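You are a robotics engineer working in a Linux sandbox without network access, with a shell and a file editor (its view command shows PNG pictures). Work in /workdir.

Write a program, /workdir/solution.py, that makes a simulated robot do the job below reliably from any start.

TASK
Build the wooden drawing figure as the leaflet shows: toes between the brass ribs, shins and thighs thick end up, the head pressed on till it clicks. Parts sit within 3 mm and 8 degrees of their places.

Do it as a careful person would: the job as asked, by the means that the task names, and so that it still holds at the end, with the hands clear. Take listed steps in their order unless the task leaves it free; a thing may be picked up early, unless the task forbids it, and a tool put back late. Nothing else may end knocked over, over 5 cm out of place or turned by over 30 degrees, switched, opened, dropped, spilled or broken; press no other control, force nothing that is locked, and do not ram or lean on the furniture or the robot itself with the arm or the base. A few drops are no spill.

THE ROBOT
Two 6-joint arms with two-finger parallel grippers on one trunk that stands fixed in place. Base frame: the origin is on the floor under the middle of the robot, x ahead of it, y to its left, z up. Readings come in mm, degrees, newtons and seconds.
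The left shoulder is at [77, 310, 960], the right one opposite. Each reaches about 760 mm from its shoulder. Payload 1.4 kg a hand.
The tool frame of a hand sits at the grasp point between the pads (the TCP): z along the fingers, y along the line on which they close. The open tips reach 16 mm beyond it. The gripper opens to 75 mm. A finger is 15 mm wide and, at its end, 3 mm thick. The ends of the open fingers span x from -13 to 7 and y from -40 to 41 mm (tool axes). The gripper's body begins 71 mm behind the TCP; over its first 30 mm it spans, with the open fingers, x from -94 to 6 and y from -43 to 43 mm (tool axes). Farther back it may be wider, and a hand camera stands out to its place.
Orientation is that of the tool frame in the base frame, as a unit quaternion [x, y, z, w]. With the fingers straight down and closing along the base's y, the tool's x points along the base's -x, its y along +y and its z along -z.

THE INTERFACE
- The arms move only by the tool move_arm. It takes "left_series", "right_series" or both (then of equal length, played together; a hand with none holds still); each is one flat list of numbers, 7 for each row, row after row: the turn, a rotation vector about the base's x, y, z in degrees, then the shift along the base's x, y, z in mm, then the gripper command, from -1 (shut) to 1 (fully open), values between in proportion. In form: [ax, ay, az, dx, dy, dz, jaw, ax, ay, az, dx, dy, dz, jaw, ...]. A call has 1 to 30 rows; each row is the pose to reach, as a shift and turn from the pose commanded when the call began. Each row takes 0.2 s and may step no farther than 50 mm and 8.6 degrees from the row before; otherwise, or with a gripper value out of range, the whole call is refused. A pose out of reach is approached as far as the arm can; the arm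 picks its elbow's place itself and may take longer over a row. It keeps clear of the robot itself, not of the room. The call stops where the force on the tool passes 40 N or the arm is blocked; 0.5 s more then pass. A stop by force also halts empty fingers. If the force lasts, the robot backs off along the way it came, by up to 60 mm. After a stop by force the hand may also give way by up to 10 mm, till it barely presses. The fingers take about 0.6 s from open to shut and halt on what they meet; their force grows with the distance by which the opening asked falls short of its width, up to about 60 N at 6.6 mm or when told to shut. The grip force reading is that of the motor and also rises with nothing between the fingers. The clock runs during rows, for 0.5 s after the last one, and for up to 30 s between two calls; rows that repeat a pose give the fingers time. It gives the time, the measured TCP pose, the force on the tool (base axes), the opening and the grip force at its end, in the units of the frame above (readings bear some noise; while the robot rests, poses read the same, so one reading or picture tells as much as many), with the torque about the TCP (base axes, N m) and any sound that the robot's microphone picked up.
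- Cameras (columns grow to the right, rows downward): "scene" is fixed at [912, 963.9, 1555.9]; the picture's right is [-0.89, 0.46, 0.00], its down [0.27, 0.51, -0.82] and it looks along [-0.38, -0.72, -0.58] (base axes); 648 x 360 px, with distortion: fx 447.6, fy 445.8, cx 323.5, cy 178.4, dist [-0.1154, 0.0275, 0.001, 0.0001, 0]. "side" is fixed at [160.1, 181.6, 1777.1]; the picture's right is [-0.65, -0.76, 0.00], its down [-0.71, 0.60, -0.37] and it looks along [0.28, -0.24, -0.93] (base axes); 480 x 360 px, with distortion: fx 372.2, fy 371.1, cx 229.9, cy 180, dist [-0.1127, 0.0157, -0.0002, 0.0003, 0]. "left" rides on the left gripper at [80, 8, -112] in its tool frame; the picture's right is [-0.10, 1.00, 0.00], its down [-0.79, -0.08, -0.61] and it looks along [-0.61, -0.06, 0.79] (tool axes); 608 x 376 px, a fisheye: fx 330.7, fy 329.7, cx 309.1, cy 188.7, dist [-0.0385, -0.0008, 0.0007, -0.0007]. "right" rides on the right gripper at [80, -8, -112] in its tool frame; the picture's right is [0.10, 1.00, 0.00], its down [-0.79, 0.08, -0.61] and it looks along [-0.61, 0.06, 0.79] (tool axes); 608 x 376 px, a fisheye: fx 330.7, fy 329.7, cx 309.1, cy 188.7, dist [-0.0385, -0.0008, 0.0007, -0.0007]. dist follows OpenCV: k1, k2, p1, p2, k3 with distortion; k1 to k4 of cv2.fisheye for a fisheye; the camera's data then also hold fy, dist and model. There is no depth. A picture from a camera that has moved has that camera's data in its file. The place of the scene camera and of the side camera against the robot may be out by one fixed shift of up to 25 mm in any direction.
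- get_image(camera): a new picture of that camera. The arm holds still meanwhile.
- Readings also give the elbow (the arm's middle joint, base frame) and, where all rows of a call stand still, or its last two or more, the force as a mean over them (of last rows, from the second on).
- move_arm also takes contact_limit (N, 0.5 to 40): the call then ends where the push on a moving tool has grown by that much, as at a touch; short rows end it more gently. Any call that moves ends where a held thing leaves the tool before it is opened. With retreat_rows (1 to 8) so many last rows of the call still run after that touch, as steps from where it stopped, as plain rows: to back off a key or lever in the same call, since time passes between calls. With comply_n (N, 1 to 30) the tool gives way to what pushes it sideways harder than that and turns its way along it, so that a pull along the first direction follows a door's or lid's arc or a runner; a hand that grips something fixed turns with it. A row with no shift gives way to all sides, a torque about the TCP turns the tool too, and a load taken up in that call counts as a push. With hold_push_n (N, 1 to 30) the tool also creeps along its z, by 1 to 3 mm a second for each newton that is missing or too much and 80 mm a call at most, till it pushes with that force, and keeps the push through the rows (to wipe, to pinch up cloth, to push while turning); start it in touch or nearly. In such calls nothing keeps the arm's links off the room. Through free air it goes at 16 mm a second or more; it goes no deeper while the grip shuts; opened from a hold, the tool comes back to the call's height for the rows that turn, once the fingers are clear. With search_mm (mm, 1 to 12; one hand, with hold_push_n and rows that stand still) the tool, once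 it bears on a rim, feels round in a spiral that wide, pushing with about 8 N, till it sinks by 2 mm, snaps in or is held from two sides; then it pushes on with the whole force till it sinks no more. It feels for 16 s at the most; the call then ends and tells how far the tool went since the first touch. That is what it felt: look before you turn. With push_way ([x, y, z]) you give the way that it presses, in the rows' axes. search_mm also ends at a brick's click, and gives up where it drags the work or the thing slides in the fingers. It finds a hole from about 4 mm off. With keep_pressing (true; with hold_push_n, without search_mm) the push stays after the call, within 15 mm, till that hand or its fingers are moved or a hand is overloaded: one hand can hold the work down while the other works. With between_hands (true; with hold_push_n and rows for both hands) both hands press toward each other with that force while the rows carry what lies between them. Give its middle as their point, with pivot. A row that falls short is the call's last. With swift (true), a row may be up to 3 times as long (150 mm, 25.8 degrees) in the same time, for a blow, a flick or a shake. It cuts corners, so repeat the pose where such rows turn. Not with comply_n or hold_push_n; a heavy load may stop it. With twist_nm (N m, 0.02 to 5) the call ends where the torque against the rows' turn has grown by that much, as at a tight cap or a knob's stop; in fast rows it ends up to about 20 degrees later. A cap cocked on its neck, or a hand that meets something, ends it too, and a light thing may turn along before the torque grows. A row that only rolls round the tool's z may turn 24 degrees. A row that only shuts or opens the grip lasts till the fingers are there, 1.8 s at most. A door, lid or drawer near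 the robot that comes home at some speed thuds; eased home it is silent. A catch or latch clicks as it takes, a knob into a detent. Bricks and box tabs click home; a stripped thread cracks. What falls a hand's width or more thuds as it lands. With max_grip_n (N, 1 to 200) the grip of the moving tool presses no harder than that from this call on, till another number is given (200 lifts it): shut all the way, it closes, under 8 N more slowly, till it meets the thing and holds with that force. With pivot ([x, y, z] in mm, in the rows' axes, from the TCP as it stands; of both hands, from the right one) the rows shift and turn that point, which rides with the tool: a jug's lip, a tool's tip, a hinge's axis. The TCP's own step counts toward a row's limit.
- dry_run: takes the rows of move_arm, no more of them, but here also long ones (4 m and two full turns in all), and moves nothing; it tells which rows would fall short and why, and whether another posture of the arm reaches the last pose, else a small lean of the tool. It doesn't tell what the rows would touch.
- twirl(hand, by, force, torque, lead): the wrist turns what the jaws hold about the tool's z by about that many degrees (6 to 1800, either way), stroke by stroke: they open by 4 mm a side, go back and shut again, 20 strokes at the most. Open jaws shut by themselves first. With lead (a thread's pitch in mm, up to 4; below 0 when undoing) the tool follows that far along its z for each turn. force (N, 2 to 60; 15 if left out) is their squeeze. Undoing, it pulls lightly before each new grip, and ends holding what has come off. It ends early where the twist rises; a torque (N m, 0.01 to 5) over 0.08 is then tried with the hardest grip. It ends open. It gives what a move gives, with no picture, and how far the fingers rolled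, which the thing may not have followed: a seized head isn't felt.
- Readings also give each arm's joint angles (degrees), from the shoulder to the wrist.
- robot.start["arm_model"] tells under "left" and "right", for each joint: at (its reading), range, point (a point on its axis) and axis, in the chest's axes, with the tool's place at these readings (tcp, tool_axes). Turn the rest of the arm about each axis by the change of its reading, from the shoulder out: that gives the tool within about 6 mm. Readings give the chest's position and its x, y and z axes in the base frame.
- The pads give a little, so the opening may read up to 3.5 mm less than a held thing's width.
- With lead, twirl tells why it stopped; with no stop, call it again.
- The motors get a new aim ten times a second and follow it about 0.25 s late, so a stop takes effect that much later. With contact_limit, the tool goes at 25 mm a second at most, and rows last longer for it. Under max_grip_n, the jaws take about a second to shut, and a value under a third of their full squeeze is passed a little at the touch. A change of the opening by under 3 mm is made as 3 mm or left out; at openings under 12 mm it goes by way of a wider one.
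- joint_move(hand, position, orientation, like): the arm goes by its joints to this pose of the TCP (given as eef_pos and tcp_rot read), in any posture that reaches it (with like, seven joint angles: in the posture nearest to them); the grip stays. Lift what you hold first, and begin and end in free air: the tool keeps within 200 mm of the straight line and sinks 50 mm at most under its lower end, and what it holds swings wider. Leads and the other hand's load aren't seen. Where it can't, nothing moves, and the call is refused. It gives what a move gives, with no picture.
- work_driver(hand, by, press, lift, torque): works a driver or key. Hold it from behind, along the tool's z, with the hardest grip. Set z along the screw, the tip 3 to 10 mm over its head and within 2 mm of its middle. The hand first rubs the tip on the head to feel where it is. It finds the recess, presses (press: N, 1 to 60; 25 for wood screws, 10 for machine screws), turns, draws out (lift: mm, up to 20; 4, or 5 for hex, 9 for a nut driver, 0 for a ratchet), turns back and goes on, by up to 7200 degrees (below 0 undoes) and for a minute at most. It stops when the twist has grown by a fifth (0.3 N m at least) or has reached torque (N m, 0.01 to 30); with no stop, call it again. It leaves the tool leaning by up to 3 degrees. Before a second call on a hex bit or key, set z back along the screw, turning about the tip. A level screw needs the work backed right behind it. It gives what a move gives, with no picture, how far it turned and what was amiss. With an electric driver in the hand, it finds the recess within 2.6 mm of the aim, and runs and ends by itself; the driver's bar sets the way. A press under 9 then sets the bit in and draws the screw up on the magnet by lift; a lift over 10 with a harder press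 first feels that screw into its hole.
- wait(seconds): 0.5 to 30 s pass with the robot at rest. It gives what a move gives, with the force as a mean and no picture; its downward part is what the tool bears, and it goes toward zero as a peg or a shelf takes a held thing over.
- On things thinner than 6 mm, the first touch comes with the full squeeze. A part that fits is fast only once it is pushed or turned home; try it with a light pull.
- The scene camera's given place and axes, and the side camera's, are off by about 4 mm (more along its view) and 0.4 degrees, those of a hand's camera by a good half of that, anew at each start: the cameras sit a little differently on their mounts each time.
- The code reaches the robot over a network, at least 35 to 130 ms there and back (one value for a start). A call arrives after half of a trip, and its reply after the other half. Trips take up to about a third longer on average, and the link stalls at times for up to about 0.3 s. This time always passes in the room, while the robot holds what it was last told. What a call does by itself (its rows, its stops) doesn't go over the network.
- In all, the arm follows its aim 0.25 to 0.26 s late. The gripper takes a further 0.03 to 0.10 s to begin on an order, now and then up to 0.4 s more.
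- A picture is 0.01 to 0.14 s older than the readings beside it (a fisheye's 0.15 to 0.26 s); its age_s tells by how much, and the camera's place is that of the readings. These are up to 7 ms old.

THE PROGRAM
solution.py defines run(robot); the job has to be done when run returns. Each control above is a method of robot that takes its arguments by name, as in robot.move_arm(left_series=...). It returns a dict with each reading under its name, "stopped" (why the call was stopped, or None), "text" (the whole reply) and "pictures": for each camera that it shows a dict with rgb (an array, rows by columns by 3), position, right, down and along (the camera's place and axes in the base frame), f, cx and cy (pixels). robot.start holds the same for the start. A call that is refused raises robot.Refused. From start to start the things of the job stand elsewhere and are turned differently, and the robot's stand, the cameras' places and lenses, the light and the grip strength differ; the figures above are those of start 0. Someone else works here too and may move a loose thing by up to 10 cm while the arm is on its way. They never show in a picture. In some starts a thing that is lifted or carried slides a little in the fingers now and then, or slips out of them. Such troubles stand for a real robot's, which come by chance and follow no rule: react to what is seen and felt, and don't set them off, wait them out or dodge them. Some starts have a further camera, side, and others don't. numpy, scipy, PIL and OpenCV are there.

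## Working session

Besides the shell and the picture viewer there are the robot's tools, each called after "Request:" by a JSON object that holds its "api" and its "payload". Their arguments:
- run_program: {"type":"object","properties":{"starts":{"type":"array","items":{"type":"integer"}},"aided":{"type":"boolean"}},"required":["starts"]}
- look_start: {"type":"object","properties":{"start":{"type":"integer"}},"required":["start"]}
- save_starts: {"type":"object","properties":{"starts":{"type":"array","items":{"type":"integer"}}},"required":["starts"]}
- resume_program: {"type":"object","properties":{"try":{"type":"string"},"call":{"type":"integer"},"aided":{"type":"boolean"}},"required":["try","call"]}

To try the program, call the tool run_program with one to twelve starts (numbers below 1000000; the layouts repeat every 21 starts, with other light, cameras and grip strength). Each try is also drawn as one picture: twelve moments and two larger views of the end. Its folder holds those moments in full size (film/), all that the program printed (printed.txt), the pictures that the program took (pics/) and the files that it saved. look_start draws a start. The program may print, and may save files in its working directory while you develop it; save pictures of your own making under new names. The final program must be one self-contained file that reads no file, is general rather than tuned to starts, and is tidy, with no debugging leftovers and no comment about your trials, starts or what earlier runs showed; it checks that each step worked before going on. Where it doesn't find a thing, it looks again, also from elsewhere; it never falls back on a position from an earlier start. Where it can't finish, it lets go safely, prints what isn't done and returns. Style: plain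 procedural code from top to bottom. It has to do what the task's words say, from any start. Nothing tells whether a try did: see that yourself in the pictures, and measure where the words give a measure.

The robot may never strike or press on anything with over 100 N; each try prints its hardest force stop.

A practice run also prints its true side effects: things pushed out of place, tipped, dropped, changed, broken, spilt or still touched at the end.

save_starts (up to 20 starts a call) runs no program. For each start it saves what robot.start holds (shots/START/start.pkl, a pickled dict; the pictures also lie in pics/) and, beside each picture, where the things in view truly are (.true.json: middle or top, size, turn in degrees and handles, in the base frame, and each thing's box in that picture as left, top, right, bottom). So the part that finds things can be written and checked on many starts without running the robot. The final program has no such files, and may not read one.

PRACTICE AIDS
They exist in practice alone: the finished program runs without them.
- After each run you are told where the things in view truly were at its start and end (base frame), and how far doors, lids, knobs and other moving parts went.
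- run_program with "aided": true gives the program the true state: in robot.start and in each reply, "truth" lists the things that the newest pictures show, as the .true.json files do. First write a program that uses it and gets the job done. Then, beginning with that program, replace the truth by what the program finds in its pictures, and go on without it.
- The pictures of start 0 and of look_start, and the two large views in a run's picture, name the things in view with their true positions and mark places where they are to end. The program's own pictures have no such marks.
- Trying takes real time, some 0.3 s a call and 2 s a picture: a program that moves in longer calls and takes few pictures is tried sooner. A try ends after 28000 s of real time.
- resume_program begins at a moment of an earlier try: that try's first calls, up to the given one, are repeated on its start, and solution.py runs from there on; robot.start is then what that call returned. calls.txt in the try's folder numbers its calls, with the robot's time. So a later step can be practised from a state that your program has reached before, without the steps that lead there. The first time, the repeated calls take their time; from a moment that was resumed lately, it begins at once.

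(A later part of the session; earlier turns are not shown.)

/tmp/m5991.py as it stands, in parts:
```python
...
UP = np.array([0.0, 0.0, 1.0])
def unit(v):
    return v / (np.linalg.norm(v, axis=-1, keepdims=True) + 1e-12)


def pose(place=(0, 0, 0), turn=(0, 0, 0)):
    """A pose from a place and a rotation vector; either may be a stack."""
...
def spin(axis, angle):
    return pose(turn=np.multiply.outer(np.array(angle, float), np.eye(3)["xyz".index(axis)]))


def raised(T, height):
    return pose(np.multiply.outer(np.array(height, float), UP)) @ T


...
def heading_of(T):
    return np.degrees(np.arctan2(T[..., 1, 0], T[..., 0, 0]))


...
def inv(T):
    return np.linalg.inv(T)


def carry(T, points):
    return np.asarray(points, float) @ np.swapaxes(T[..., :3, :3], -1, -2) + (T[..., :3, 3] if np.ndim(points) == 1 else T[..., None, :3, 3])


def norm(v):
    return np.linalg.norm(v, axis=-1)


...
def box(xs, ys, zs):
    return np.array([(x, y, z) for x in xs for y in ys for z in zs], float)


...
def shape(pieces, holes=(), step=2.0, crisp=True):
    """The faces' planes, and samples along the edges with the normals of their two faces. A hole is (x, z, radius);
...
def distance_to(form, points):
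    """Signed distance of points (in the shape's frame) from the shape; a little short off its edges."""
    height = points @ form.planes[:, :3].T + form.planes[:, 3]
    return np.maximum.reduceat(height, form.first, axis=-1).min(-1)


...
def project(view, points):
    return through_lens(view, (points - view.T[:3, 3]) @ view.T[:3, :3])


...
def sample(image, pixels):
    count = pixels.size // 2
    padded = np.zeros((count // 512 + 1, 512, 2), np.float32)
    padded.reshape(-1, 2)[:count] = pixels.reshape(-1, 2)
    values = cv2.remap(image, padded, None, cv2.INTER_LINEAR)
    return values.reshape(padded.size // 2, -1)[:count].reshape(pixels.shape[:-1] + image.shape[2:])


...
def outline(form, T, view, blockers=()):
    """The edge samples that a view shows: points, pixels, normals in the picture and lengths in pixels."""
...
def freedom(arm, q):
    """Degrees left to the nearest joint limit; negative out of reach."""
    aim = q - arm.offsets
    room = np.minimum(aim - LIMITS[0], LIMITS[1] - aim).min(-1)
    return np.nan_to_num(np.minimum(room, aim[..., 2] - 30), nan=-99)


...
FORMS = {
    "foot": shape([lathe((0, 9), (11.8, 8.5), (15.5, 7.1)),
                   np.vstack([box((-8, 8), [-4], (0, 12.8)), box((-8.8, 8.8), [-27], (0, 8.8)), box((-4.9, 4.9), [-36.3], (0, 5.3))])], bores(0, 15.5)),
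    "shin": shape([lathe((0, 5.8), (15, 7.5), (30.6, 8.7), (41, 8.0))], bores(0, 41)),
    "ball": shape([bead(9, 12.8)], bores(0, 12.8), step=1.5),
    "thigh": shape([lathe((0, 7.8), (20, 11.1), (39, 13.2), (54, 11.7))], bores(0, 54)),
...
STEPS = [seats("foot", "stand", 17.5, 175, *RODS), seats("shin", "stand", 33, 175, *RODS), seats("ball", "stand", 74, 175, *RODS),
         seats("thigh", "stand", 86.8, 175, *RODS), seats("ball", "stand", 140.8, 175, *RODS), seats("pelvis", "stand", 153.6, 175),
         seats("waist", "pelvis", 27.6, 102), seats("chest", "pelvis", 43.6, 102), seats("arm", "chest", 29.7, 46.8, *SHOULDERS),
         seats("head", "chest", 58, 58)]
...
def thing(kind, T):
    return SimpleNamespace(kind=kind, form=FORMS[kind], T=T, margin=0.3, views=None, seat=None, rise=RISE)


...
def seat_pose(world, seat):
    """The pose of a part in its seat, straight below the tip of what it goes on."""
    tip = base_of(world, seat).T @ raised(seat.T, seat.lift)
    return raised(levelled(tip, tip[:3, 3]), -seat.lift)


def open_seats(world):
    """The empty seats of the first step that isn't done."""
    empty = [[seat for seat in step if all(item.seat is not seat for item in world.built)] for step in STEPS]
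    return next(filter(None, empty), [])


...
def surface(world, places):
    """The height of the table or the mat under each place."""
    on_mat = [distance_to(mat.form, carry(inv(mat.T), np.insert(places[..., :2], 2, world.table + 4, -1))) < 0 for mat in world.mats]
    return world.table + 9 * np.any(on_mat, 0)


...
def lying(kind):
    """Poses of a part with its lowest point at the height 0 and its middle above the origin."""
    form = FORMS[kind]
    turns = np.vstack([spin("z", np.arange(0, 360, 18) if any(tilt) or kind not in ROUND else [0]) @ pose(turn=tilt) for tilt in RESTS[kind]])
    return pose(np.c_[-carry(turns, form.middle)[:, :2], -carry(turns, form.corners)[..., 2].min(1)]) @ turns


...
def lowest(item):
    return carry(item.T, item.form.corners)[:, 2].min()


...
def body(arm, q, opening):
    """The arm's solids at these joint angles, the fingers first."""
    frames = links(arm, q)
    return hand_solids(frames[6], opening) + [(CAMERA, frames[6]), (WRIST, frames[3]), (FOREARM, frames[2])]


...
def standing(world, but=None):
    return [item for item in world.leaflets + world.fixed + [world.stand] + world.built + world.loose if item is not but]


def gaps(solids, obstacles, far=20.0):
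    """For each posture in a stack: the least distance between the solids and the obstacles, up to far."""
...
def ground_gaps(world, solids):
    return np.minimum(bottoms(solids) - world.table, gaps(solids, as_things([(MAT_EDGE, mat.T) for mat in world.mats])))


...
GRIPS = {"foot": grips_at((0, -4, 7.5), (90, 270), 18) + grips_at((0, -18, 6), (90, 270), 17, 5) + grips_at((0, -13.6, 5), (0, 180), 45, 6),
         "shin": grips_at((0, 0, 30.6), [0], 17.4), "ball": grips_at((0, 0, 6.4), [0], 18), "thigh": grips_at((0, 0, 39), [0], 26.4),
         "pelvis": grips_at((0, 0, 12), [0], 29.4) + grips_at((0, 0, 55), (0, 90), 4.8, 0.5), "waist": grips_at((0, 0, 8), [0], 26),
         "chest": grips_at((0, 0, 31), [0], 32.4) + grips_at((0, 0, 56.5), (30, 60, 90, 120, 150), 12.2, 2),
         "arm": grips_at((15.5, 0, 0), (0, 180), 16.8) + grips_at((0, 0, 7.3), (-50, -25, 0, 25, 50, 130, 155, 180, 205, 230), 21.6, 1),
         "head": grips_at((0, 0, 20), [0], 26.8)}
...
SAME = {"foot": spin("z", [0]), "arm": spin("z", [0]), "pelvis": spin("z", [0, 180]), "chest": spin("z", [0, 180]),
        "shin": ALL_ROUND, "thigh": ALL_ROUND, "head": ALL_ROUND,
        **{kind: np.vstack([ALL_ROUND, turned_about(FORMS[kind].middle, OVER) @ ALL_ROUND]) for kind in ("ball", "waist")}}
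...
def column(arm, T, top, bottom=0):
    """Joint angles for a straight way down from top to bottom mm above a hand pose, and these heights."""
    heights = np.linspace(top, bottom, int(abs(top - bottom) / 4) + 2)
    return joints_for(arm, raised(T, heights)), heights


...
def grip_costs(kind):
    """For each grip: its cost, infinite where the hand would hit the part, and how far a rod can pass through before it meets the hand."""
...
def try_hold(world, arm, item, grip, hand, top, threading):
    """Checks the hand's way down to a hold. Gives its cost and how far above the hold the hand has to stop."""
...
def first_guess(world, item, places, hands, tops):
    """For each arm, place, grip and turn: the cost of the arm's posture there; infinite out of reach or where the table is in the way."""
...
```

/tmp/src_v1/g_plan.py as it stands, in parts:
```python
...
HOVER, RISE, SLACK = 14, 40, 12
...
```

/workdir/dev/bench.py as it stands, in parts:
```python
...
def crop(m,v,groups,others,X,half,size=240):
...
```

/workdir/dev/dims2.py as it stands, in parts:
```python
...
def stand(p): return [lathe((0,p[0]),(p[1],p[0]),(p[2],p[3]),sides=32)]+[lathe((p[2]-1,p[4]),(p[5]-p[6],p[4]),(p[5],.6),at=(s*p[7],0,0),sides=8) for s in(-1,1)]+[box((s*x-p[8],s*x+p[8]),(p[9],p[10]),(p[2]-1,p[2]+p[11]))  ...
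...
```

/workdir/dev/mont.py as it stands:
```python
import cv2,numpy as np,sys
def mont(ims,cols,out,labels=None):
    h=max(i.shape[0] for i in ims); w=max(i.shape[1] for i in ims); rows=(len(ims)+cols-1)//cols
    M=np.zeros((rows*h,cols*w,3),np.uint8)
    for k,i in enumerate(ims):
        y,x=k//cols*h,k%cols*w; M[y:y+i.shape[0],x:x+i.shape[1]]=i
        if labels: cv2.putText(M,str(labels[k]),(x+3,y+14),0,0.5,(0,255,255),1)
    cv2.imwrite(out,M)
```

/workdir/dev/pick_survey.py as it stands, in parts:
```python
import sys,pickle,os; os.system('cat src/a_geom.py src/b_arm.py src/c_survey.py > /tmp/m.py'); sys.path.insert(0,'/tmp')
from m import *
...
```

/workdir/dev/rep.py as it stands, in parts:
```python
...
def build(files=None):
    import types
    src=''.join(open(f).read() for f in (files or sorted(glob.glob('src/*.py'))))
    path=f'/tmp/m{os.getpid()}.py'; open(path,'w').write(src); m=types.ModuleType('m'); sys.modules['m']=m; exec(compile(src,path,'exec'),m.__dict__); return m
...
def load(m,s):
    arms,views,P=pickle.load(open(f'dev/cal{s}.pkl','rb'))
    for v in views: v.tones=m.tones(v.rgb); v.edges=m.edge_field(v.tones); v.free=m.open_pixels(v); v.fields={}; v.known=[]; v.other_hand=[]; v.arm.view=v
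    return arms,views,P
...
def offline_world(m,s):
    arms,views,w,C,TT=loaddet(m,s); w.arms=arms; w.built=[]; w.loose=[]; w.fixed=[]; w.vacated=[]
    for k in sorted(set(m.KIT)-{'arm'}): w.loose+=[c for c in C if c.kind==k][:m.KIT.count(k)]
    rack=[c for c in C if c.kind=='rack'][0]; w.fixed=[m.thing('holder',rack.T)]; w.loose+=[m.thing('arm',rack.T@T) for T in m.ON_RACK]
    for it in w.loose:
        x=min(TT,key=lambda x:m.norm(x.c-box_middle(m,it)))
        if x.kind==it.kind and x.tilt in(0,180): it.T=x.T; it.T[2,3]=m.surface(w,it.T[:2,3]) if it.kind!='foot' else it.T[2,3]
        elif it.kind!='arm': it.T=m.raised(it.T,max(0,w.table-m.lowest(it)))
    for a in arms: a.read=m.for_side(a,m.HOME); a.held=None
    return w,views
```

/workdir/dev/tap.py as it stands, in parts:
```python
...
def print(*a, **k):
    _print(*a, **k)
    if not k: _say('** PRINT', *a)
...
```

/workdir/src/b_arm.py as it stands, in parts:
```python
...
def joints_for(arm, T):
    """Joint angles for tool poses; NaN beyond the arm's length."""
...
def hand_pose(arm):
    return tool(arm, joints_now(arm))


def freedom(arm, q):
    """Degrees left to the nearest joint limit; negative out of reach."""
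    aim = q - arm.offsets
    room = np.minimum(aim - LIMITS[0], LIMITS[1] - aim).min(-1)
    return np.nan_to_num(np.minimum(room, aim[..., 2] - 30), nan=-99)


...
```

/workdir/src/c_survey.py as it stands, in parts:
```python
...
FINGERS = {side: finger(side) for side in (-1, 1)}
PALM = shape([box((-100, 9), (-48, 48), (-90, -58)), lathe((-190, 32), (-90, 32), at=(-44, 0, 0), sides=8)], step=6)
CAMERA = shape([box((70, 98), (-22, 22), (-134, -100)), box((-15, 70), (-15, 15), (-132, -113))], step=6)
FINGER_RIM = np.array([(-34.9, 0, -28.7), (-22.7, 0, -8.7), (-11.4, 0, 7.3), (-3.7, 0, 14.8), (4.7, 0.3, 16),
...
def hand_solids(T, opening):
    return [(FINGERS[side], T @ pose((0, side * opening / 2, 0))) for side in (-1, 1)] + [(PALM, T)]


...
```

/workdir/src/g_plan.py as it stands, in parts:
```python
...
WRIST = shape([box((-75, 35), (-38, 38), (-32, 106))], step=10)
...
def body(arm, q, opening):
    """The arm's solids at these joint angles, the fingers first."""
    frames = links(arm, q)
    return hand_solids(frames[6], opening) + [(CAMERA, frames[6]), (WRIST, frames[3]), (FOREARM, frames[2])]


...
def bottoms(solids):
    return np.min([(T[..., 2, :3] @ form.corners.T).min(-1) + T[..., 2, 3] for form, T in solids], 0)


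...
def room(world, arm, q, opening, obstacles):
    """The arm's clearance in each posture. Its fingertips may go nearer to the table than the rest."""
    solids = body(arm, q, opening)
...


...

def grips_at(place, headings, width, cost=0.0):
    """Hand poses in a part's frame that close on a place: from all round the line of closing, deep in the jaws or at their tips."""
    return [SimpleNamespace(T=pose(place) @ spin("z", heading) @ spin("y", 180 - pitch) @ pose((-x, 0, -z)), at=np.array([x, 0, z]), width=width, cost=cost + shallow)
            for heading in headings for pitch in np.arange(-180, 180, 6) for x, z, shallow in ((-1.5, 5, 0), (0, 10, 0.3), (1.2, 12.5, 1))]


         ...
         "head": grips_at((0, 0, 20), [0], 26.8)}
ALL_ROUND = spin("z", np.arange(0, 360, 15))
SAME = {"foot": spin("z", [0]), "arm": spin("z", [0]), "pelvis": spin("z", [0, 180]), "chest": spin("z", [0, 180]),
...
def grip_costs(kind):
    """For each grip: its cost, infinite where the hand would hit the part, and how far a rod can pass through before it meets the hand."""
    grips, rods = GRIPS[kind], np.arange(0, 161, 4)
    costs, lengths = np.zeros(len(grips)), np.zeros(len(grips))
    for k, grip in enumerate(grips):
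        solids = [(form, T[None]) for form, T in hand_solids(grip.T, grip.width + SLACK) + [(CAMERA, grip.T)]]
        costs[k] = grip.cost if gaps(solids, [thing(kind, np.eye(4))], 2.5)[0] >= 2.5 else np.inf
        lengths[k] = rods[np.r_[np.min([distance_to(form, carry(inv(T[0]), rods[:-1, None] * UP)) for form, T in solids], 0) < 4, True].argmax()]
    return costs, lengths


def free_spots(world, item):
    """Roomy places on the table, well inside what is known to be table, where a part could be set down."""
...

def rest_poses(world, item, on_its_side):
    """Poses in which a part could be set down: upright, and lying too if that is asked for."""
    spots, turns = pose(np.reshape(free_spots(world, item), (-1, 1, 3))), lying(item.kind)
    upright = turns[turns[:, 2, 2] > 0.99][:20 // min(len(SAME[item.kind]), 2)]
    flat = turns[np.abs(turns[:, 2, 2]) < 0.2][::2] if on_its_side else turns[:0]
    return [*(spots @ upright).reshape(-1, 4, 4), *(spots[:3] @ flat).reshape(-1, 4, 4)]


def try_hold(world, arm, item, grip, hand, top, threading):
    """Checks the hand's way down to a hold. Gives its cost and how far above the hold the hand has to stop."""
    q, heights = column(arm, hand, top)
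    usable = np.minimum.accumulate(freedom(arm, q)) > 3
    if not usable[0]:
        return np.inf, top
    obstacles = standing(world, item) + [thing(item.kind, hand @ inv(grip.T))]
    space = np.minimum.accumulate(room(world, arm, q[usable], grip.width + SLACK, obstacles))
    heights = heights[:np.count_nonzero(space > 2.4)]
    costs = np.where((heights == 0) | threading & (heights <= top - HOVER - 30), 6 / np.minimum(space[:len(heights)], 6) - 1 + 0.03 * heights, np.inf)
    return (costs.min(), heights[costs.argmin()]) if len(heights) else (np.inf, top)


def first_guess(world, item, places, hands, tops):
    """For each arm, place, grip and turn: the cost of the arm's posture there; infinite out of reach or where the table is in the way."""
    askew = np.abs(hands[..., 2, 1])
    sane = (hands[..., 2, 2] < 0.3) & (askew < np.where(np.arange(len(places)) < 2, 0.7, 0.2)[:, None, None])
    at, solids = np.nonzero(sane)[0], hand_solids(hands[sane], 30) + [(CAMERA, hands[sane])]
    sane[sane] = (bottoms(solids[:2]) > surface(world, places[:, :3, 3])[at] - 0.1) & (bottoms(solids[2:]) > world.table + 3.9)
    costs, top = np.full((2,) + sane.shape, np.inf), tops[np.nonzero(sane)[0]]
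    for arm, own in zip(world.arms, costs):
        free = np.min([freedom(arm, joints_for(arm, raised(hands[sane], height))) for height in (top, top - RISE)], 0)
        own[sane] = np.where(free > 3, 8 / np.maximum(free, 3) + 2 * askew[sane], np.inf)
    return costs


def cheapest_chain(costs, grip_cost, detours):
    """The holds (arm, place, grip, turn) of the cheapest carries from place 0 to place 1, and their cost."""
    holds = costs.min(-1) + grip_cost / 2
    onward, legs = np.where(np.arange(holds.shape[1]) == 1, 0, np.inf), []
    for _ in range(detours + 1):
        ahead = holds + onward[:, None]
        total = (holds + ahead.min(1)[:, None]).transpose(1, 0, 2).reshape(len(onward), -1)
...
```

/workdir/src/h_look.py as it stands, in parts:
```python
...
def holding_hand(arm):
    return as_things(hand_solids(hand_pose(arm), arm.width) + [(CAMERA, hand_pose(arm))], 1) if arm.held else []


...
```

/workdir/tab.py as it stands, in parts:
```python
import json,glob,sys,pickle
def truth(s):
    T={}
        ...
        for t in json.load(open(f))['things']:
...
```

```bash
cd /workdir && cat > dev/plan2.py <<'E'
from rep import *
from collections import Counter
m=build()
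def pitch(T): return np.degrees(np.arccos(np.clip(-T[2,2],-1,1)))*(1 if T[2,0]<0 else -1)
def blocker(w,arm,it,g,hand,top,thr):
    q,h=m.column(arm,hand,top); fr=m.freedom(arm,q)
    if fr.min()<=3 and (not thr or fr[h>=top-44].min()<=3): return 'reach'
    q=q[h>=(top-44 if thr else 0)]; S=m.body(arm,q,g.width+m.SLACK); names=['fing','fing','palm','cam','wrist','fore']; best=(99,'')
    for n,s in zip(names,S):
        for o in m.standing(w,it)+[m.thing(it.kind,hand@m.inv(g.T)),m.TRUNK]:
            best=min(best,(m.gaps([s],[o]).min(),n+'-'+getattr(o,'kind','trunk')))
        best=min(best,(m.ground_gaps(w,[s]).min()+(2.5 if n=='fing' else -1.5),n+'-ground'))
    return best[1]
for a in sys.argv[1:]:
    s,kind=a.split(','); s=int(s); w,views=offline_world(m,s); w.loose,w.built,w.vacated,it=pickle.load(open(f'/tmp/fail{s}{kind}.pkl','rb')); w.setbacks=0; w.dice=np.random.default_rng(0)
    for x in w.loose+w.built+[it]: x.form=m.FORMS[x.kind]
    w.loose=[x for x in w.loose if m.norm(x.T[:3,3]-it.T[:3,3])>1]+[it]
    taken=[b.T[:3,3] for b in w.built]; seat=[se for st in m.STEPS for se in st if se.kind==kind and all(m.norm(m.seat_pose(w,se)[:3,3]-t)>3 for t in taken)][0]
    print('==',a,it.T[:3,3].round(),'z',it.T[:3,2].round(2),'x',it.T[:3,0].round(2),'seat',m.seat_pose(w,seat)[:3,3].round(),'hd',m.heading_of(m.seat_pose(w,seat)).round(),'leaflets',[(l.T[:2,3].round().tolist(),round(m.heading_of(l.T))) for l in w.leaflets])
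    G=m.GRIPS[kind]; gc=m.grip_costs(kind)[0]; places=np.array([it.T,m.seat_pose(w,seat)]); tops=np.r_[40,seat.lift+m.HOVER]
    hands=places[:,None,None]@m.SAME[kind]@np.array([g.T for g in G])[:,None]; C=m.first_guess(w,it,places,hands,tops)+gc[:,None]
    for p in (0,1):
        idx=np.argwhere(np.isfinite(C[:,p])); n=len(idx); idx=w.dice.permutation(idx)[:80]; why=Counter(); ok=[]
        for ai,g,t in idx:
            c,stop=m.try_hold(w,w.arms[ai],it,G[g],hands[p,g,t],tops[p],p==1)
            if np.isfinite(c): ok.append((w.arms[ai].name[0],round(G[g].width),round(pitch(G[g].T)),round(pitch(hands[p,g,t]))))
            else: why[blocker(w,w.arms[ai],it,G[g],hands[p,g,t],tops[p],p==1)]+=1
        print('  place',p,'n',n,dict(why.most_common(5)),'ok',len(ok),{k:(min(o[2] for o in ok if o[:2]==k),max(o[2] for o in ok if o[:2]==k)) for k in {o[:2] for o in ok}})
E
export OMP_NUM_THREADS=1; python3 dev/plan2.py 1,foot 1,ball 1,head 5,arm 7,arm > /tmp/c1.txt 2>&1 & python3 dev/plan2.py 8,chest 12,arm 18,head 19,ball 19,arm 19,head > /tmp/c2.txt 2>&1; wait; cat /tmp/c1.txt /tmp/c2.txt
```

```text
== 1,foot [534. 284. 735.] z [0.42 0.   0.91] x [-0.84  0.38  0.39] seat [502.  11. 742.] hd -167.0 leaflets [([672.0, -234.0], 179), ([671.0, 320.0], -3)]
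  place 0 n 0 {} ok 0 {}
  place 1 n 72 {'wrist-leaflet': 6} ok 66 {('l', 45): (24, 54), ('l', 17): (24, 54), ('l', 18): (30, 54), ('r', 45): (30, 54)}
== 1,ball [547. 238. 733.] z [ 0.05 -0.99 -0.1 ] x [1.   0.05 0.04] seat [502.  11. 865.] hd -167.0 leaflets [([672.0, -234.0], 179), ([671.0, 320.0], -3)]
  place 0 n 104 {'fing-ground': 80} ok 0 {}
  place 1 n 1428 {'fing-ball': 18, 'fing-stand': 14, 'fing-thigh': 2, 'wrist-leaflet': 2} ok 44 {('r', 18): (-150, 66), ('l', 18): (-156, 162)}
== 1,head [568. -75. 736.] z [-0.65  0.74  0.16] x [-0.76 -0.62 -0.21] seat [484.   7. 979.] hd -167.0 leaflets [([672.0, -234.0], 179), ([671.0, 320.0], -3)]
  place 0 n 155 {'wrist-chest': 19, 'palm-thigh': 15, 'wrist-arm': 11, 'cam-pelvis': 6, 'fing-head': 6} ok 0 {}
  place 1 n 620 {'fing-arm': 1} ok 79 {('l', 27): (-66, 96), ('r', 27): (-72, 96)}
== 5,arm [ 546. -326.  854.] z [-0.01  0.07  1.  ] x [-0.01  1.   -0.07] seat [535. -47. 954.] hd 93.0 leaflets [([727.0, 225.0], -2), ([742.0, -311.0], -179)]
  place 0 n 101 {'fing-holder': 12, 'wrist-arm': 1, 'fing-arm': 1} ok 66 {('r', 22): (-48, 84)}
  place 1 n 138 {'palm-chest': 18, 'fing-chest': 18, 'palm-arm': 18} ok 26 {('l', 22): (48, 90), ('l', 17): (54, 96)}
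== 7,arm [ 600. -297.  848.] z [-0.01  0.07  1.  ] x [-0.07  0.99 -0.07] seat [529.  20. 948.] hd 106.0 leaflets [([765.0, 183.0], -2), ([780.0, -269.0], 180)]
  place 0 n 57 {'fing-holder': 16, 'fing-arm': 1} ok 40 {('r', 22): (-48, 84)}
  place 1 n 94 {'fing-chest': 16, 'palm-arm': 2} ok 62 {('l', 22): (36, 96), ('l', 17): (42, 96)}
== 8,chest [ 366. -412.  738.] z [-0.98  0.17  0.05] x [-0.18 -0.98 -0.11] seat [ 469. -109.  920.] hd 0.0 leaflets [([734.0, 124.0], -2), ([731.0, -377.0], 180)]
  place 0 n 0 {} ok 0 {}
  place 1 n 94 {} ok 80 {('l', 32): (60, 102), ('r', 32): (24, 96), ('l', 12): (60, 96), ('r', 12): (60, 90)}
== 12,arm [ 619. -289.  846.] z [-0.    0.07  1.  ] x [ 0.01  1.   -0.07] seat [471.   7. 947.] hd 84.0 leaflets [([789.0, 180.0], -3), ([783.0, -280.0], 180)]
  place 0 n 36 {'fing-holder': 13} ok 23 {('r', 22): (-48, 90)}
  place 1 n 218 {'fing-chest': 13, 'palm-chest': 7, 'palm-arm': 2} ok 58 {('l', 22): (-72, 84), ('l', 17): (-72, 90), ('r', 22): (30, 66), ('r', 17): (42, 54)}
== 18,head [617.  36. 742.] z [0.23 0.97 0.1 ] x [-0.96  0.24 -0.17] seat [538. 204. 972.] hd 78.0 leaflets [([783.0, -65.0], -180), ([759.0, 457.0], -1)]
  place 0 n 55 {'wrist-arm': 18, 'fing-head': 12, 'cam-holder': 9, 'fore-chest': 6, 'fore-arm': 5} ok 0 {}
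  place 1 n 452 {} ok 80 {('l', 27): (-66, 96), ('r', 27): (78, 102)}
== 19,ball [725.  99. 723.] z [0. 0. 1.] x [ 0.55 -0.84  0.  ] seat [491.  64. 865.] hd -20.0 leaflets [([794.0, 360.0], -3), ([786.0, -173.0], 180)]
  place 0 n 0 {} ok 0 {}
  place 1 n 1516 {'fing-ball': 15, 'fing-stand': 14, 'fing-thigh': 1, 'reach': 1} ok 49 {('l', 18): (-162, 156), ('r', 18): (-138, 138)}
== 19,arm [ 591. -223.  849.] z [-0.   -0.06  1.  ] x [-0.   -1.   -0.06] seat [513.  56. 951.] hd -20.0 leaflets [([794.0, 360.0], -3), ([786.0, -173.0], 180)]
  place 0 n 60 {'fing-holder': 18} ok 42 {('l', 22): (84, 90), ('r', 22): (-48, 84)}
  place 1 n 193 {'fing-chest': 30, 'palm-chest': 19, 'palm-arm': 7} ok 24 {('l', 22): (30, 72), ('l', 17): (30, 54), ('r', 22): (66, 72)}
== 19,head [640. -43. 736.] z [-0.46  0.88  0.1 ] x [-0.88 -0.47  0.12] seat [474.  71. 979.] hd -20.0 leaflets [([794.0, 360.0], -3), ([786.0, -173.0], 180)]
  place 0 n 39 {'fing-head': 9, 'wrist-arm': 8, 'fore-chest': 7, 'cam-arm': 6, 'fore-arm': 3} ok 0 {}
  place 1 n 660 {} ok 80 {('l', 27): (-84, 90), ('r', 27): (-60, 102)}
```

```bash
cd /workdir && cat > /tmp/d8.py <<'E'
from bench import *
m=build(); R=[]
for f in sorted(glob.glob('cases/*')):
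    c=pickle.load(open(f,'rb')); H=c['views'][0]['hand']; X=m.carry(H,(80,0,-115))
    for d in c['views'][1:]:
        v=NS(**d); p=m.project(v,X); e=m.carry(m.inv(H),v.T[:3,3])-(80,0,-115)
        if 40<p[0]<570 and 30<p[1]<350 and m.sample(v.free,p+np.array([[0,0],[15,0],[-15,0],[0,15],[0,-15.]])).all(): R.append((m.norm(e),m.unit(e),v,H,X))
R.sort(key=lambda r:r[0]); ims=[]
for n,e,v,H,X in R[:36:3]:
    v.tones=v.rgb; ims.append(crop(m,v,[(m.outline(m.CAMERA,H,v)[0],(255,0,255)),(X[None]+0*H[:3,3],(0,255,255))],[],X,45,300))
mont(ims,4,'/tmp/v.png',[str(r[1].round(1)) for r in R[:36:3]])
E
cp /tmp/d8.py dev/cam2.py; python3 dev/cam2.py
```

```text
(no output)
```

View /tmp/v.png

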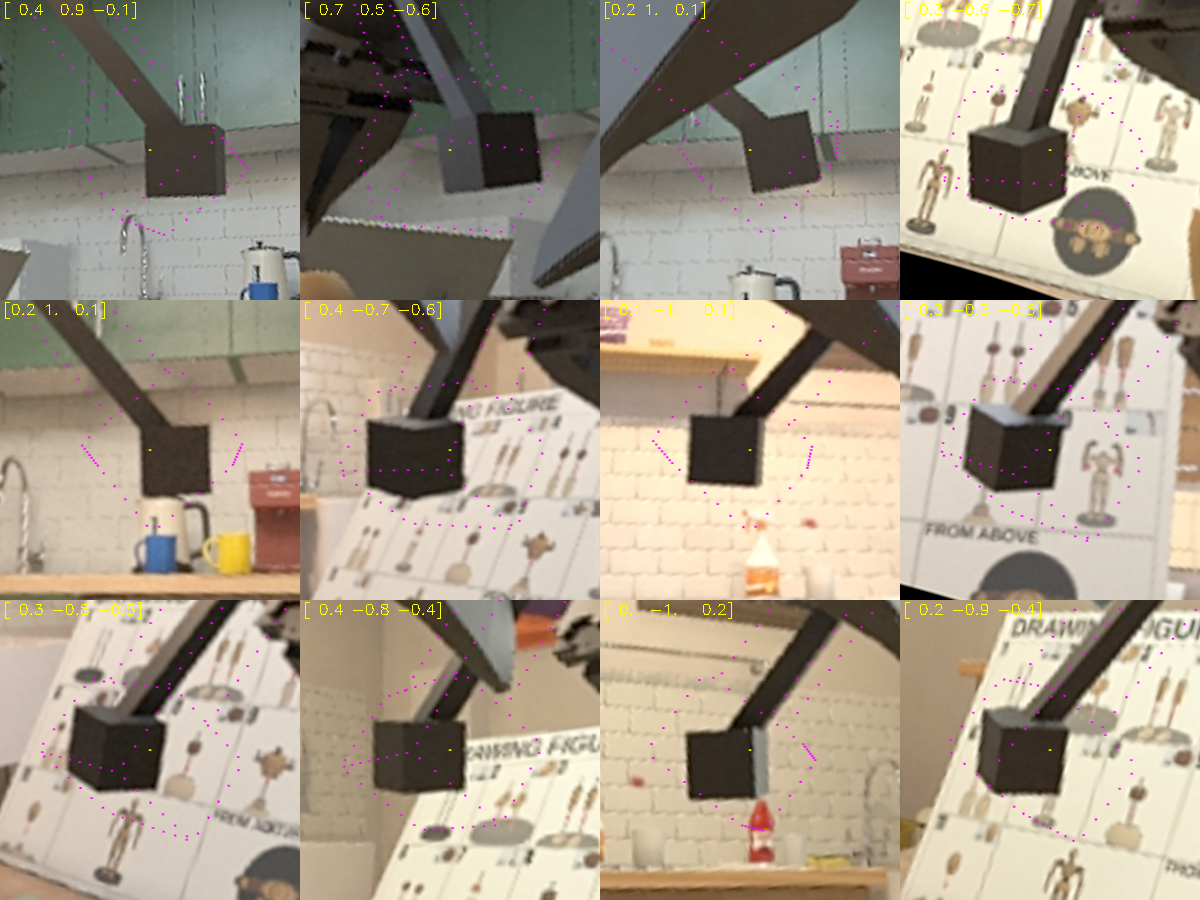

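```bash
cd /workdir && python3 - <<'E'
p='src/c_survey.py'; s=open(p).read()
s=s.replace("CAMERA = shape([box((70, 98), (-22, 22), (-134, -100)), box((-15, 70), (-15, 15), (-132, -113))], step=6)",
"CAMERA = shape([box((-12, 12), (-12, 12), (-23, 1)), np.vstack([box((-6, 6), [0], (-18, -4)), box((-14, 14), [70], (36, 50))])], step=5)  # in its own frame")
open(p,'w').write(s)
p='dev/cam2.py'; s=open(p).read()
s=s.replace("R.append((m.norm(e),m.unit(e),v,H,X))","R.append((m.norm(e),m.unit(e),v,c['views'][0]['T'],X))").replace("X,45,300","X,55,300").replace("m.outline(m.CAMERA,H,v)[0]","m.outline(m.shape(m.CAMERA.pieces,step=1.5),H,v)[0]")
open(p,'w').write(s)
E
python3 dev/cam2.py
```

```text
(no output)
```

View /tmp/v.png

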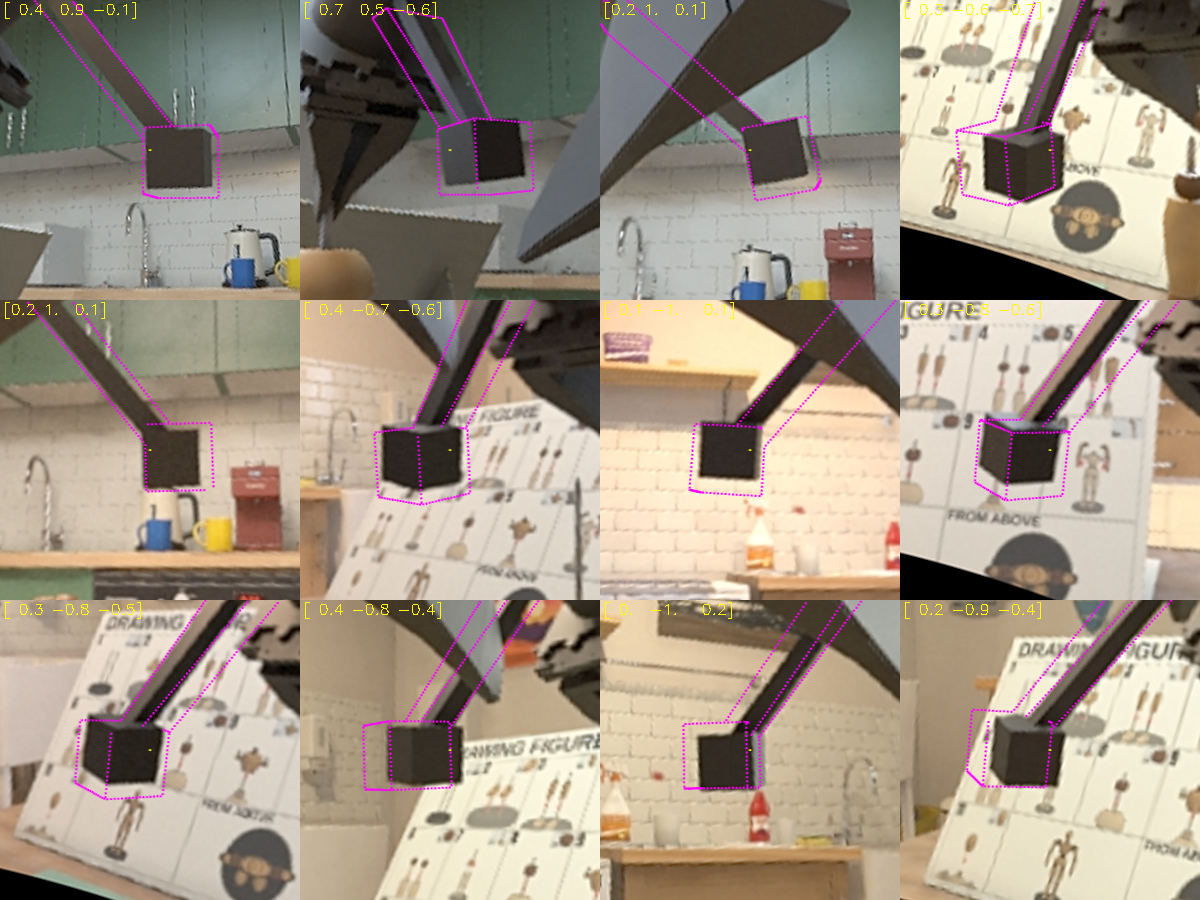

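```bash
cd /workdir && python3 - <<'E'
p='src/g_plan.py'; s=open(p).read()
s=s.replace("[(CAMERA, frames[6]), (WRIST","[(CAMERA, frames[6] @ arm.mount), (WRIST")
a=s.index("def grips_at"); b=s.index("ALL_ROUND =")
s=s[:a]+'''def grips_at(place, headings, width, cost=0.0, lean=0):
    """Hand poses in a part's frame that close on a place: from all round the line of closing, deep in the jaws or at their tips."""
    return [SimpleNamespace(T=pose(place, (0, lean, 0)) @ spin("z", heading) @ spin("y", 180 - pitch) @ pose(np.negative(at)), at=at, width=width, cost=cost + shallow)
            for heading in headings for pitch in np.arange(-180, 180, 6) for at, shallow in (((-1.5, 0, 5), 0), ((0, 0, 10), 0.3), ((1.2, 0, 12.5), 1))]


GRIPS = {"foot": grips_at((0, -4, 7.5), (90, 270), 18) + grips_at((0, -18, 6), (90, 270), 17, 5) + grips_at((0, -13.6, 5), (0, 180), 45, 8),
         "shin": grips_at((0, 0, 30.6), [0], 17.4), "ball": grips_at((0, 0, 6.4), [0], 18), "thigh": grips_at((0, 0, 39), [0], 26.4),
         "pelvis": grips_at((0, 0, 12), [0], 29.4) + grips_at((0, 0, 55), (0, 90), 4.8, 0.5), "waist": grips_at((0, 0, 8), [0], 26),
         "chest": grips_at((0, 0, 31), [0], 32.4) + grips_at((0, 0, 54.5), (30, 60, 90, 120, 150), 12.2, 2),
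         "arm": grips_at((15.5, 0, 0), (0, 180), 16.8) + grips_at((0, 0, 7.3), (-50, -25, 0, 25, 50, 130, 155, 180, 205, 230), 21.6, 1)
         + grips_at((20, 0, -20), np.arange(0, 360, 30), 14.8, 3, lean=-11.8),
         "head": grips_at((0, 0, 20), [0], 26.8)}
'''+s[b:]
s=s.replace('''        solids = [(form, T[None]) for form, T in hand_solids(grip.T, grip.width + SLACK) + [(CAMERA, grip.T)]]
        costs[k] = grip.cost if gaps(solids, [thing(kind, np.eye(4))], 2.5)[0] >= 2.5 else np.inf
        lengths[k] = rods[np.r_[np.min([distance_to(form, carry(inv(T[0]), rods[:-1, None] * UP)) for form, T in solids], 0) < 4, True].argmax()]
''','''        solids = hand_solids(grip.T, grip.width + np.array([SLACK, 0]))
        costs[k] = grip.cost if (gaps(solids, [thing(kind, np.eye(4))], 3.0) > (2.5, -0.8)).all() else np.inf
        lengths[k] = rods[np.r_[np.min([distance_to(form, carry(inv(T[0]), rods[:-1, None] * UP)) for form, T in solids], 0) < 4, True].argmax()]
''')
a=s.index("def rest_poses"); 
s=s[:a]+'''def rest_poses(world, item, on_its_side):
    """Poses in which a part could be set down: upright, and lying too if that is asked for or it can't stand."""
    spots, turns = pose(np.reshape(free_spots(world, item), (-1, 1, 3))), lying(item.kind)
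    upright = turns[turns[:, 2, 2] > 0.99][:20 // min(len(SAME[item.kind]), 2)]
    flat = turns[np.abs(turns[:, 2, 2]) < 0.2][::2] if on_its_side or not len(upright) else turns[:0]
    return [*(spots @ upright).reshape(-1, 4, 4), *(spots[:3] @ flat).reshape(-1, 4, 4)]


def try_hold(world, arm, item, grip, hand, top, threading):
    """Checks the hand's way down to a hold. Gives its cost and how far above the hold the hand has to stop."""
    q, heights = column(arm, hand, top)
    usable = np.minimum.accumulate(freedom(arm, q)) > 2
    if not usable[0]:
        return np.inf, top
    obstacles = standing(world, item) + [thing(item.kind, hand @ inv(grip.T))]
    space = np.minimum.accumulate(room(world, arm, q[usable], grip.width + SLACK, obstacles))
    heights = heights[:np.count_nonzero(space > 2.4 - 0.5 * min(world.setbacks, 3))]
    costs = np.where((heights == 0) | threading & (heights <= top - HOVER - 30), 6 / np.minimum(space[:len(heights)], 6) - 1 + 0.03 * heights, np.inf)
    return (costs.min(), heights[costs.argmin()]) if len(heights) else (np.inf, top)


def first_guess(world, arm, places, hands, tops):
    """For each place, grip and turn: the cost of the arm's posture there; infinite out of reach or where the table is in the way."""
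    askew, costs = np.abs(hands[..., 2, 1]), np.full(hands.shape[:3], np.inf)
    sane = (hands[..., 2, 2] < 0.3) & (askew < np.where(np.arange(len(places)) < 2, 0.7, 0.25)[:, None, None])
    at, solids = np.nonzero(sane)[0], hand_solids(hands[sane], 30) + [(CAMERA, hands[sane] @ arm.mount)]
    sane[sane] = (bottoms(solids[:2]) > surface(world, places[:, :3, 3])[at] - 1.5) & (bottoms(solids[2:]) > world.table + 2.5)
    top = tops[np.nonzero(sane)[0]]
    free = np.min([freedom(arm, joints_for(arm, raised(hands[sane], height))) for height in (top, np.maximum(top - RISE, 0))], 0)
    costs[sane] = np.where(free > 2, 8 / np.maximum(free, 2) + 2 * askew[sane], np.inf)
    return costs


def cheapest_chain(costs, grip_cost, detours, goals):
    """The holds (arm, place, grip, turn) of the cheapest carries from place 0 to one of the goals, and their cost."""
    holds = costs.min(-1) + grip_cost / 2
    onward, legs = np.where(goals, 0, np.inf), []
    for _ in range(detours + 1):
        ahead = holds + onward[:, None]
        total = (holds + ahead.min(1)[:, None]).transpose(1, 0, 2).reshape(len(onward), -1)
        legs.insert(0, (total.argmin(1), ahead.argmin(1)))
        onward = np.r_[np.inf, np.inf, total.min(1)[2:]]
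    here, chain = 0, []
    for choice, target in legs:
        a, g = divmod(choice[here], len(grip_cost))
        chain += [(a, place, g, costs[a, place, g].argmin()) for place in (here, target[a, g])]
        here = target[a, g]
    return chain, total[0].min()


def plan_move(world, item, seat, detours, later=None):
    """The cheapest way to get a part to a seat, with so many stops on the table; with no seat, to any free spot. Gives its first carry, or None.
    later: the world in which the part is to go on from its first stop."""
    holder, later = next((arm for arm in world.arms if arm.held is item), None), later or world
    (grip_cost, passes), grips = grip_costs(item.kind), GRIPS[item.kind]
    grips = [SimpleNamespace(**vars(item.grip) | {"T": inv(item.in_hand)}) if holder else grips[0]] + [grip for grip, cost in zip(grips, grip_cost) if cost < np.inf]
    passes, grip_cost = np.r_[np.inf, passes[grip_cost < np.inf]], np.r_[0 if holder else np.inf, grip_cost[grip_cost < np.inf]]
    grip_cost += world.setbacks * world.dice.random(len(grips))
    places = np.array([item.T, seat_pose(later, seat) if seat else item.T] + (rest_poses(later, item, detours > 1) if detours or not seat else []))
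    tops, number = np.r_[item.rise, seat.lift + HOVER if seat else RISE, np.full(len(places) - 2, RISE)], np.arange(len(places))
    hands = places[:, None, None] @ SAME[item.kind] @ np.array([grip.T for grip in grips])[:, None]
    guess = np.zeros(hands.shape[:3])
    guess[1] = 0.02 * np.maximum(tops[1] - HOVER - passes, 0)[:, None]
    costs, stops = np.array([first_guess(world, arm, places, hands, tops) for arm in world.arms]) + guess, {}
    costs[:, 2:] += 2 * (places[2:, 2, 2] < 0.5)[:, None, None]
    if holder:
        costs[:, 0], hold = np.inf, (int(holder is world.arms[1]), 0, 0, 0)
        costs[hold], stops[hold] = 0, 0
    for _ in range(600):
        chain, cost = cheapest_chain(costs, grip_cost, detours, number == 1 if seat else number > 1)
        if not np.isfinite(cost):
            break
        hold = next((hold for hold in chain if hold not in stops), None)
        if hold is None:
            return SimpleNamespace(arm=world.arms[chain[0][0]], item=item, seat=None if detours else seat, grip=grips[chain[0][2]], cost=cost,
                                   start=hands[chain[0][1:]], end=hands[chain[1][1:]], stop=stops[chain[1]])
        arm, place, grip, _ = hold
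        extra, stops[hold] = try_hold(later if place else world, world.arms[arm], item, grips[grip], hands[hold[1:]], tops[place], place == 1)
        costs[hold] += max(0.7 * extra - guess[hold[1:]], 0)
    return None


def foreseen(world, step):
    """The world with the figure built up to a step."""
    later = SimpleNamespace(**vars(world) | {"built": list(world.built)})
    while (seat := open_seats(later)[0]) is not step[0]:
        later.built.append(thing(seat.kind, seat_pose(later, seat)))
        later.built[-1].seat = seat
    return later
'''
open(p,'w').write(s)

p='src/c_survey.py'; s=open(p).read()
s=s.replace('''    return [(FINGERS[side], T @ pose((0, side * opening / 2, 0))) for side in (-1, 1)] + [(PALM, T)]''','''    across = np.multiply.outer(opening, (0, 0.5, 0))
    return [(FINGERS[side], T @ pose(side * across)) for side in (-1, 1)] + [(PALM, T @ pose(0 * across))]''')
open(p,'w').write(s)
p='src/b_arm.py'; s=open(p).read()
s=s.replace('''    """Degrees left to the nearest joint limit; negative out of reach."""''','''    """Degrees left to the nearest joint limit or to a nearly straight elbow; negative out of reach."""''')
s=s.replace("np.minimum(room, aim[..., 2] - 30)","np.minimum(room, (aim[..., 2] - 22) / 2)")
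open(p,'w').write(s)
p='src/h_look.py'; s=open(p).read()
s=s.replace("[(CAMERA, hand_pose(arm))], 1)","[(CAMERA, hand_pose(arm) @ arm.mount)], 1)")
open(p,'w').write(s)
E
cat > dev/plan1.py <<'E'
from rep import *
m=build()
def pitch(T): return np.degrees(np.arccos(np.clip(-T[2,2],-1,1)))*(1 if T[2,0]<0 else -1)
def show(kind,p,d,t): return f' {kind}'+(f'{"+"*d}:{p.arm.name[0]} {pitch(p.start):.0f}'+(f'>{pitch(p.end):.0f}' if abs(pitch(p.end)-pitch(p.start))>5 else '')+(f' f{p.stop:.0f}' if p.stop else '')+(f' c{p.cost:.0f}' if p.cost>3 else '')+(f' w{p.grip.width:.0f}' if kind in('foot','pelvis','chest','arm') else '') if p else ':FAIL')+(f' t{time.time()-t:.0f}' if time.time()-t>8 else '')+' |'
for s in map(int,sys.argv[1:]):
    w,views=offline_world(m,s); line=''; t0=time.time(); w.setbacks=0; w.dice=np.random.default_rng(0)
    for it in w.loose: it.rise=m.RISE
    while left:=m.open_seats(w):
        kind=left[0].kind
        if kind=='pelvis':
            for step in m.STEPS[6:8]+m.STEPS[9:]:
                it=next(x for x in w.loose if x.kind==step[0].kind); later=m.foreseen(w,step); t=time.time()
                for _ in range(3):
                    if m.plan_move(later,it,step[0],0): break
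                    for d in (1,2):
                        if p:=m.plan_move(w,it,step[0],d,later): break
                    line+=' AHEAD'+show(it.kind,p,d,t)
                    if not p: break
                    it.T=p.end@m.inv(p.grip.T)
        its=[x for x in w.loose if x.kind==kind]; t=time.time()
        for d in range(3):
            for it in its:
                P=[(p,seat) for seat in left if (p:=m.plan_move(w,it,seat,d))]
                if P: break
            if P: break
        p,seat=min(P,key=lambda e:e[0].cost) if P else (None,left[0])
        if not p: pickle.dump((w.loose,w.built,w.vacated,it),open(f'/tmp/fail{s}{kind}.pkl','wb'))
        if not p or d or p.cost>4.5 or time.time()-t>12 or kind=='foot': line+=show(kind,p,d,t)
        w.loose=[x for x in w.loose if x is not it]; w.vacated.append(it.T[:3,3]); w.built.append(m.thing(kind,m.seat_pose(w,seat))); w.built[-1].seat=seat
    print(s,line,'%.0fs'%(time.time()-t0),flush=True)
E
python3 - <<'E'
p='/workdir/dev/rep.py'; s=open(p).read()
s=s.replace("        elif it.kind!='arm': it.T=m.raised(it.T,max(0,w.table-m.lowest(it)))","        elif it.kind!='arm':\n            P=m.carry(it.T,it.form.corners); it.T=m.raised(it.T,(m.surface(w,P)-P[:,2]).max())")
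open(p,'w').write(s)
E
time sh dev/all.sh dev/plan1.py
```

```text
0  foot:l 48 f84 c4 w18 | foot:r 18>36 f100 c13 w45 | 26s
1  foot+:l 30 c4 w18 t9 | foot:FAIL | ball:FAIL t47 | ball:FAIL t18 | AHEAD waist:FAIL t10 | AHEAD head:FAIL | waist:FAIL t10 | head:FAIL | 129s
2  foot:r 48 f92 c4 w18 | foot+:l 48 c4 w18 | 17s
3  foot:l 48 f56 c11 w45 | foot+:l 0 c4 w18 | ball:FAIL t69 | ball:FAIL t19 | 113s
4  foot:r 12 f112 c4 w18 | foot:r -22>-6 f108 c9 w18 | ball:l 6>84 f4 t16 | ball:FAIL t22 | 54s
5  foot:r 48 f84 c3 w18 | foot:r 48 f84 c3 w18 | AHEAD chest:FAIL | chest:FAIL | arm:FAIL | 12s
6  foot:r 48 f84 c4 w18 | foot+:l -6 c4 w18 | AHEAD chest+:r 0 w32 | 24s
7  foot+:l 12 c4 w18 | foot+:l 48 c6 w18 | arm:FAIL | arm:FAIL | 19s
8  foot:r 30 f100 c4 w18 | foot+:l 24>12 c5 w18 | ball:l 48 t30 | ball:FAIL t70 | ball:FAIL t94 | ball:FAIL t14 | AHEAD chest:FAIL | chest:FAIL | 225s
9  foot:l 48 f56 c12 w45 | foot:r -18 f8 c13 w45 | AHEAD chest+:r 36 w32 | 24s
10  foot:l 48 f92 c4 w18 | foot:l 48 f108 c10 w17 | AHEAD head++:r 7 c6 | 14s
12  foot:l 48 f92 c4 w18 | foot:l 48 f92 c4 w18 | ball:l 5>84 f4 t12 | ball:FAIL t20 | pelvis+:r 43>-54 c3 w5 | arm:r 64 c5 w22 | arm:FAIL | 45s
13  foot:l 36 f96 c4 w18 | foot+:l 0 c4 w18 | AHEAD chest:FAIL | AHEAD head+:l 42>-42 c4 | chest:FAIL | 15s
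18  foot:l 48 f92 c4 w18 | foot:l 48 f96 c4 w18 | AHEAD waist:FAIL t15 | AHEAD chest:FAIL | AHEAD head:FAIL | waist:FAIL t14 | chest:FAIL | arm:l 63 c5 w22 | head:FAIL | 57s
19  foot:l -12 f112 c5 w18 | foot+:l 0 c4 w18 | ball:FAIL | pelvis+:l 60 w5 | arm:FAIL | arm:FAIL | head:l 55>-30 c5 | 29s
20  foot:l 49>60 f4 w18 | foot++:l -12>-6 c38 w45 | AHEAD chest+:r 48 w32 | arm:r 56 c6 w22 | head:r 24>-66 c5 | 29s
real	7m21.849s
user	13m52.248s
sys	0m1.611s
```

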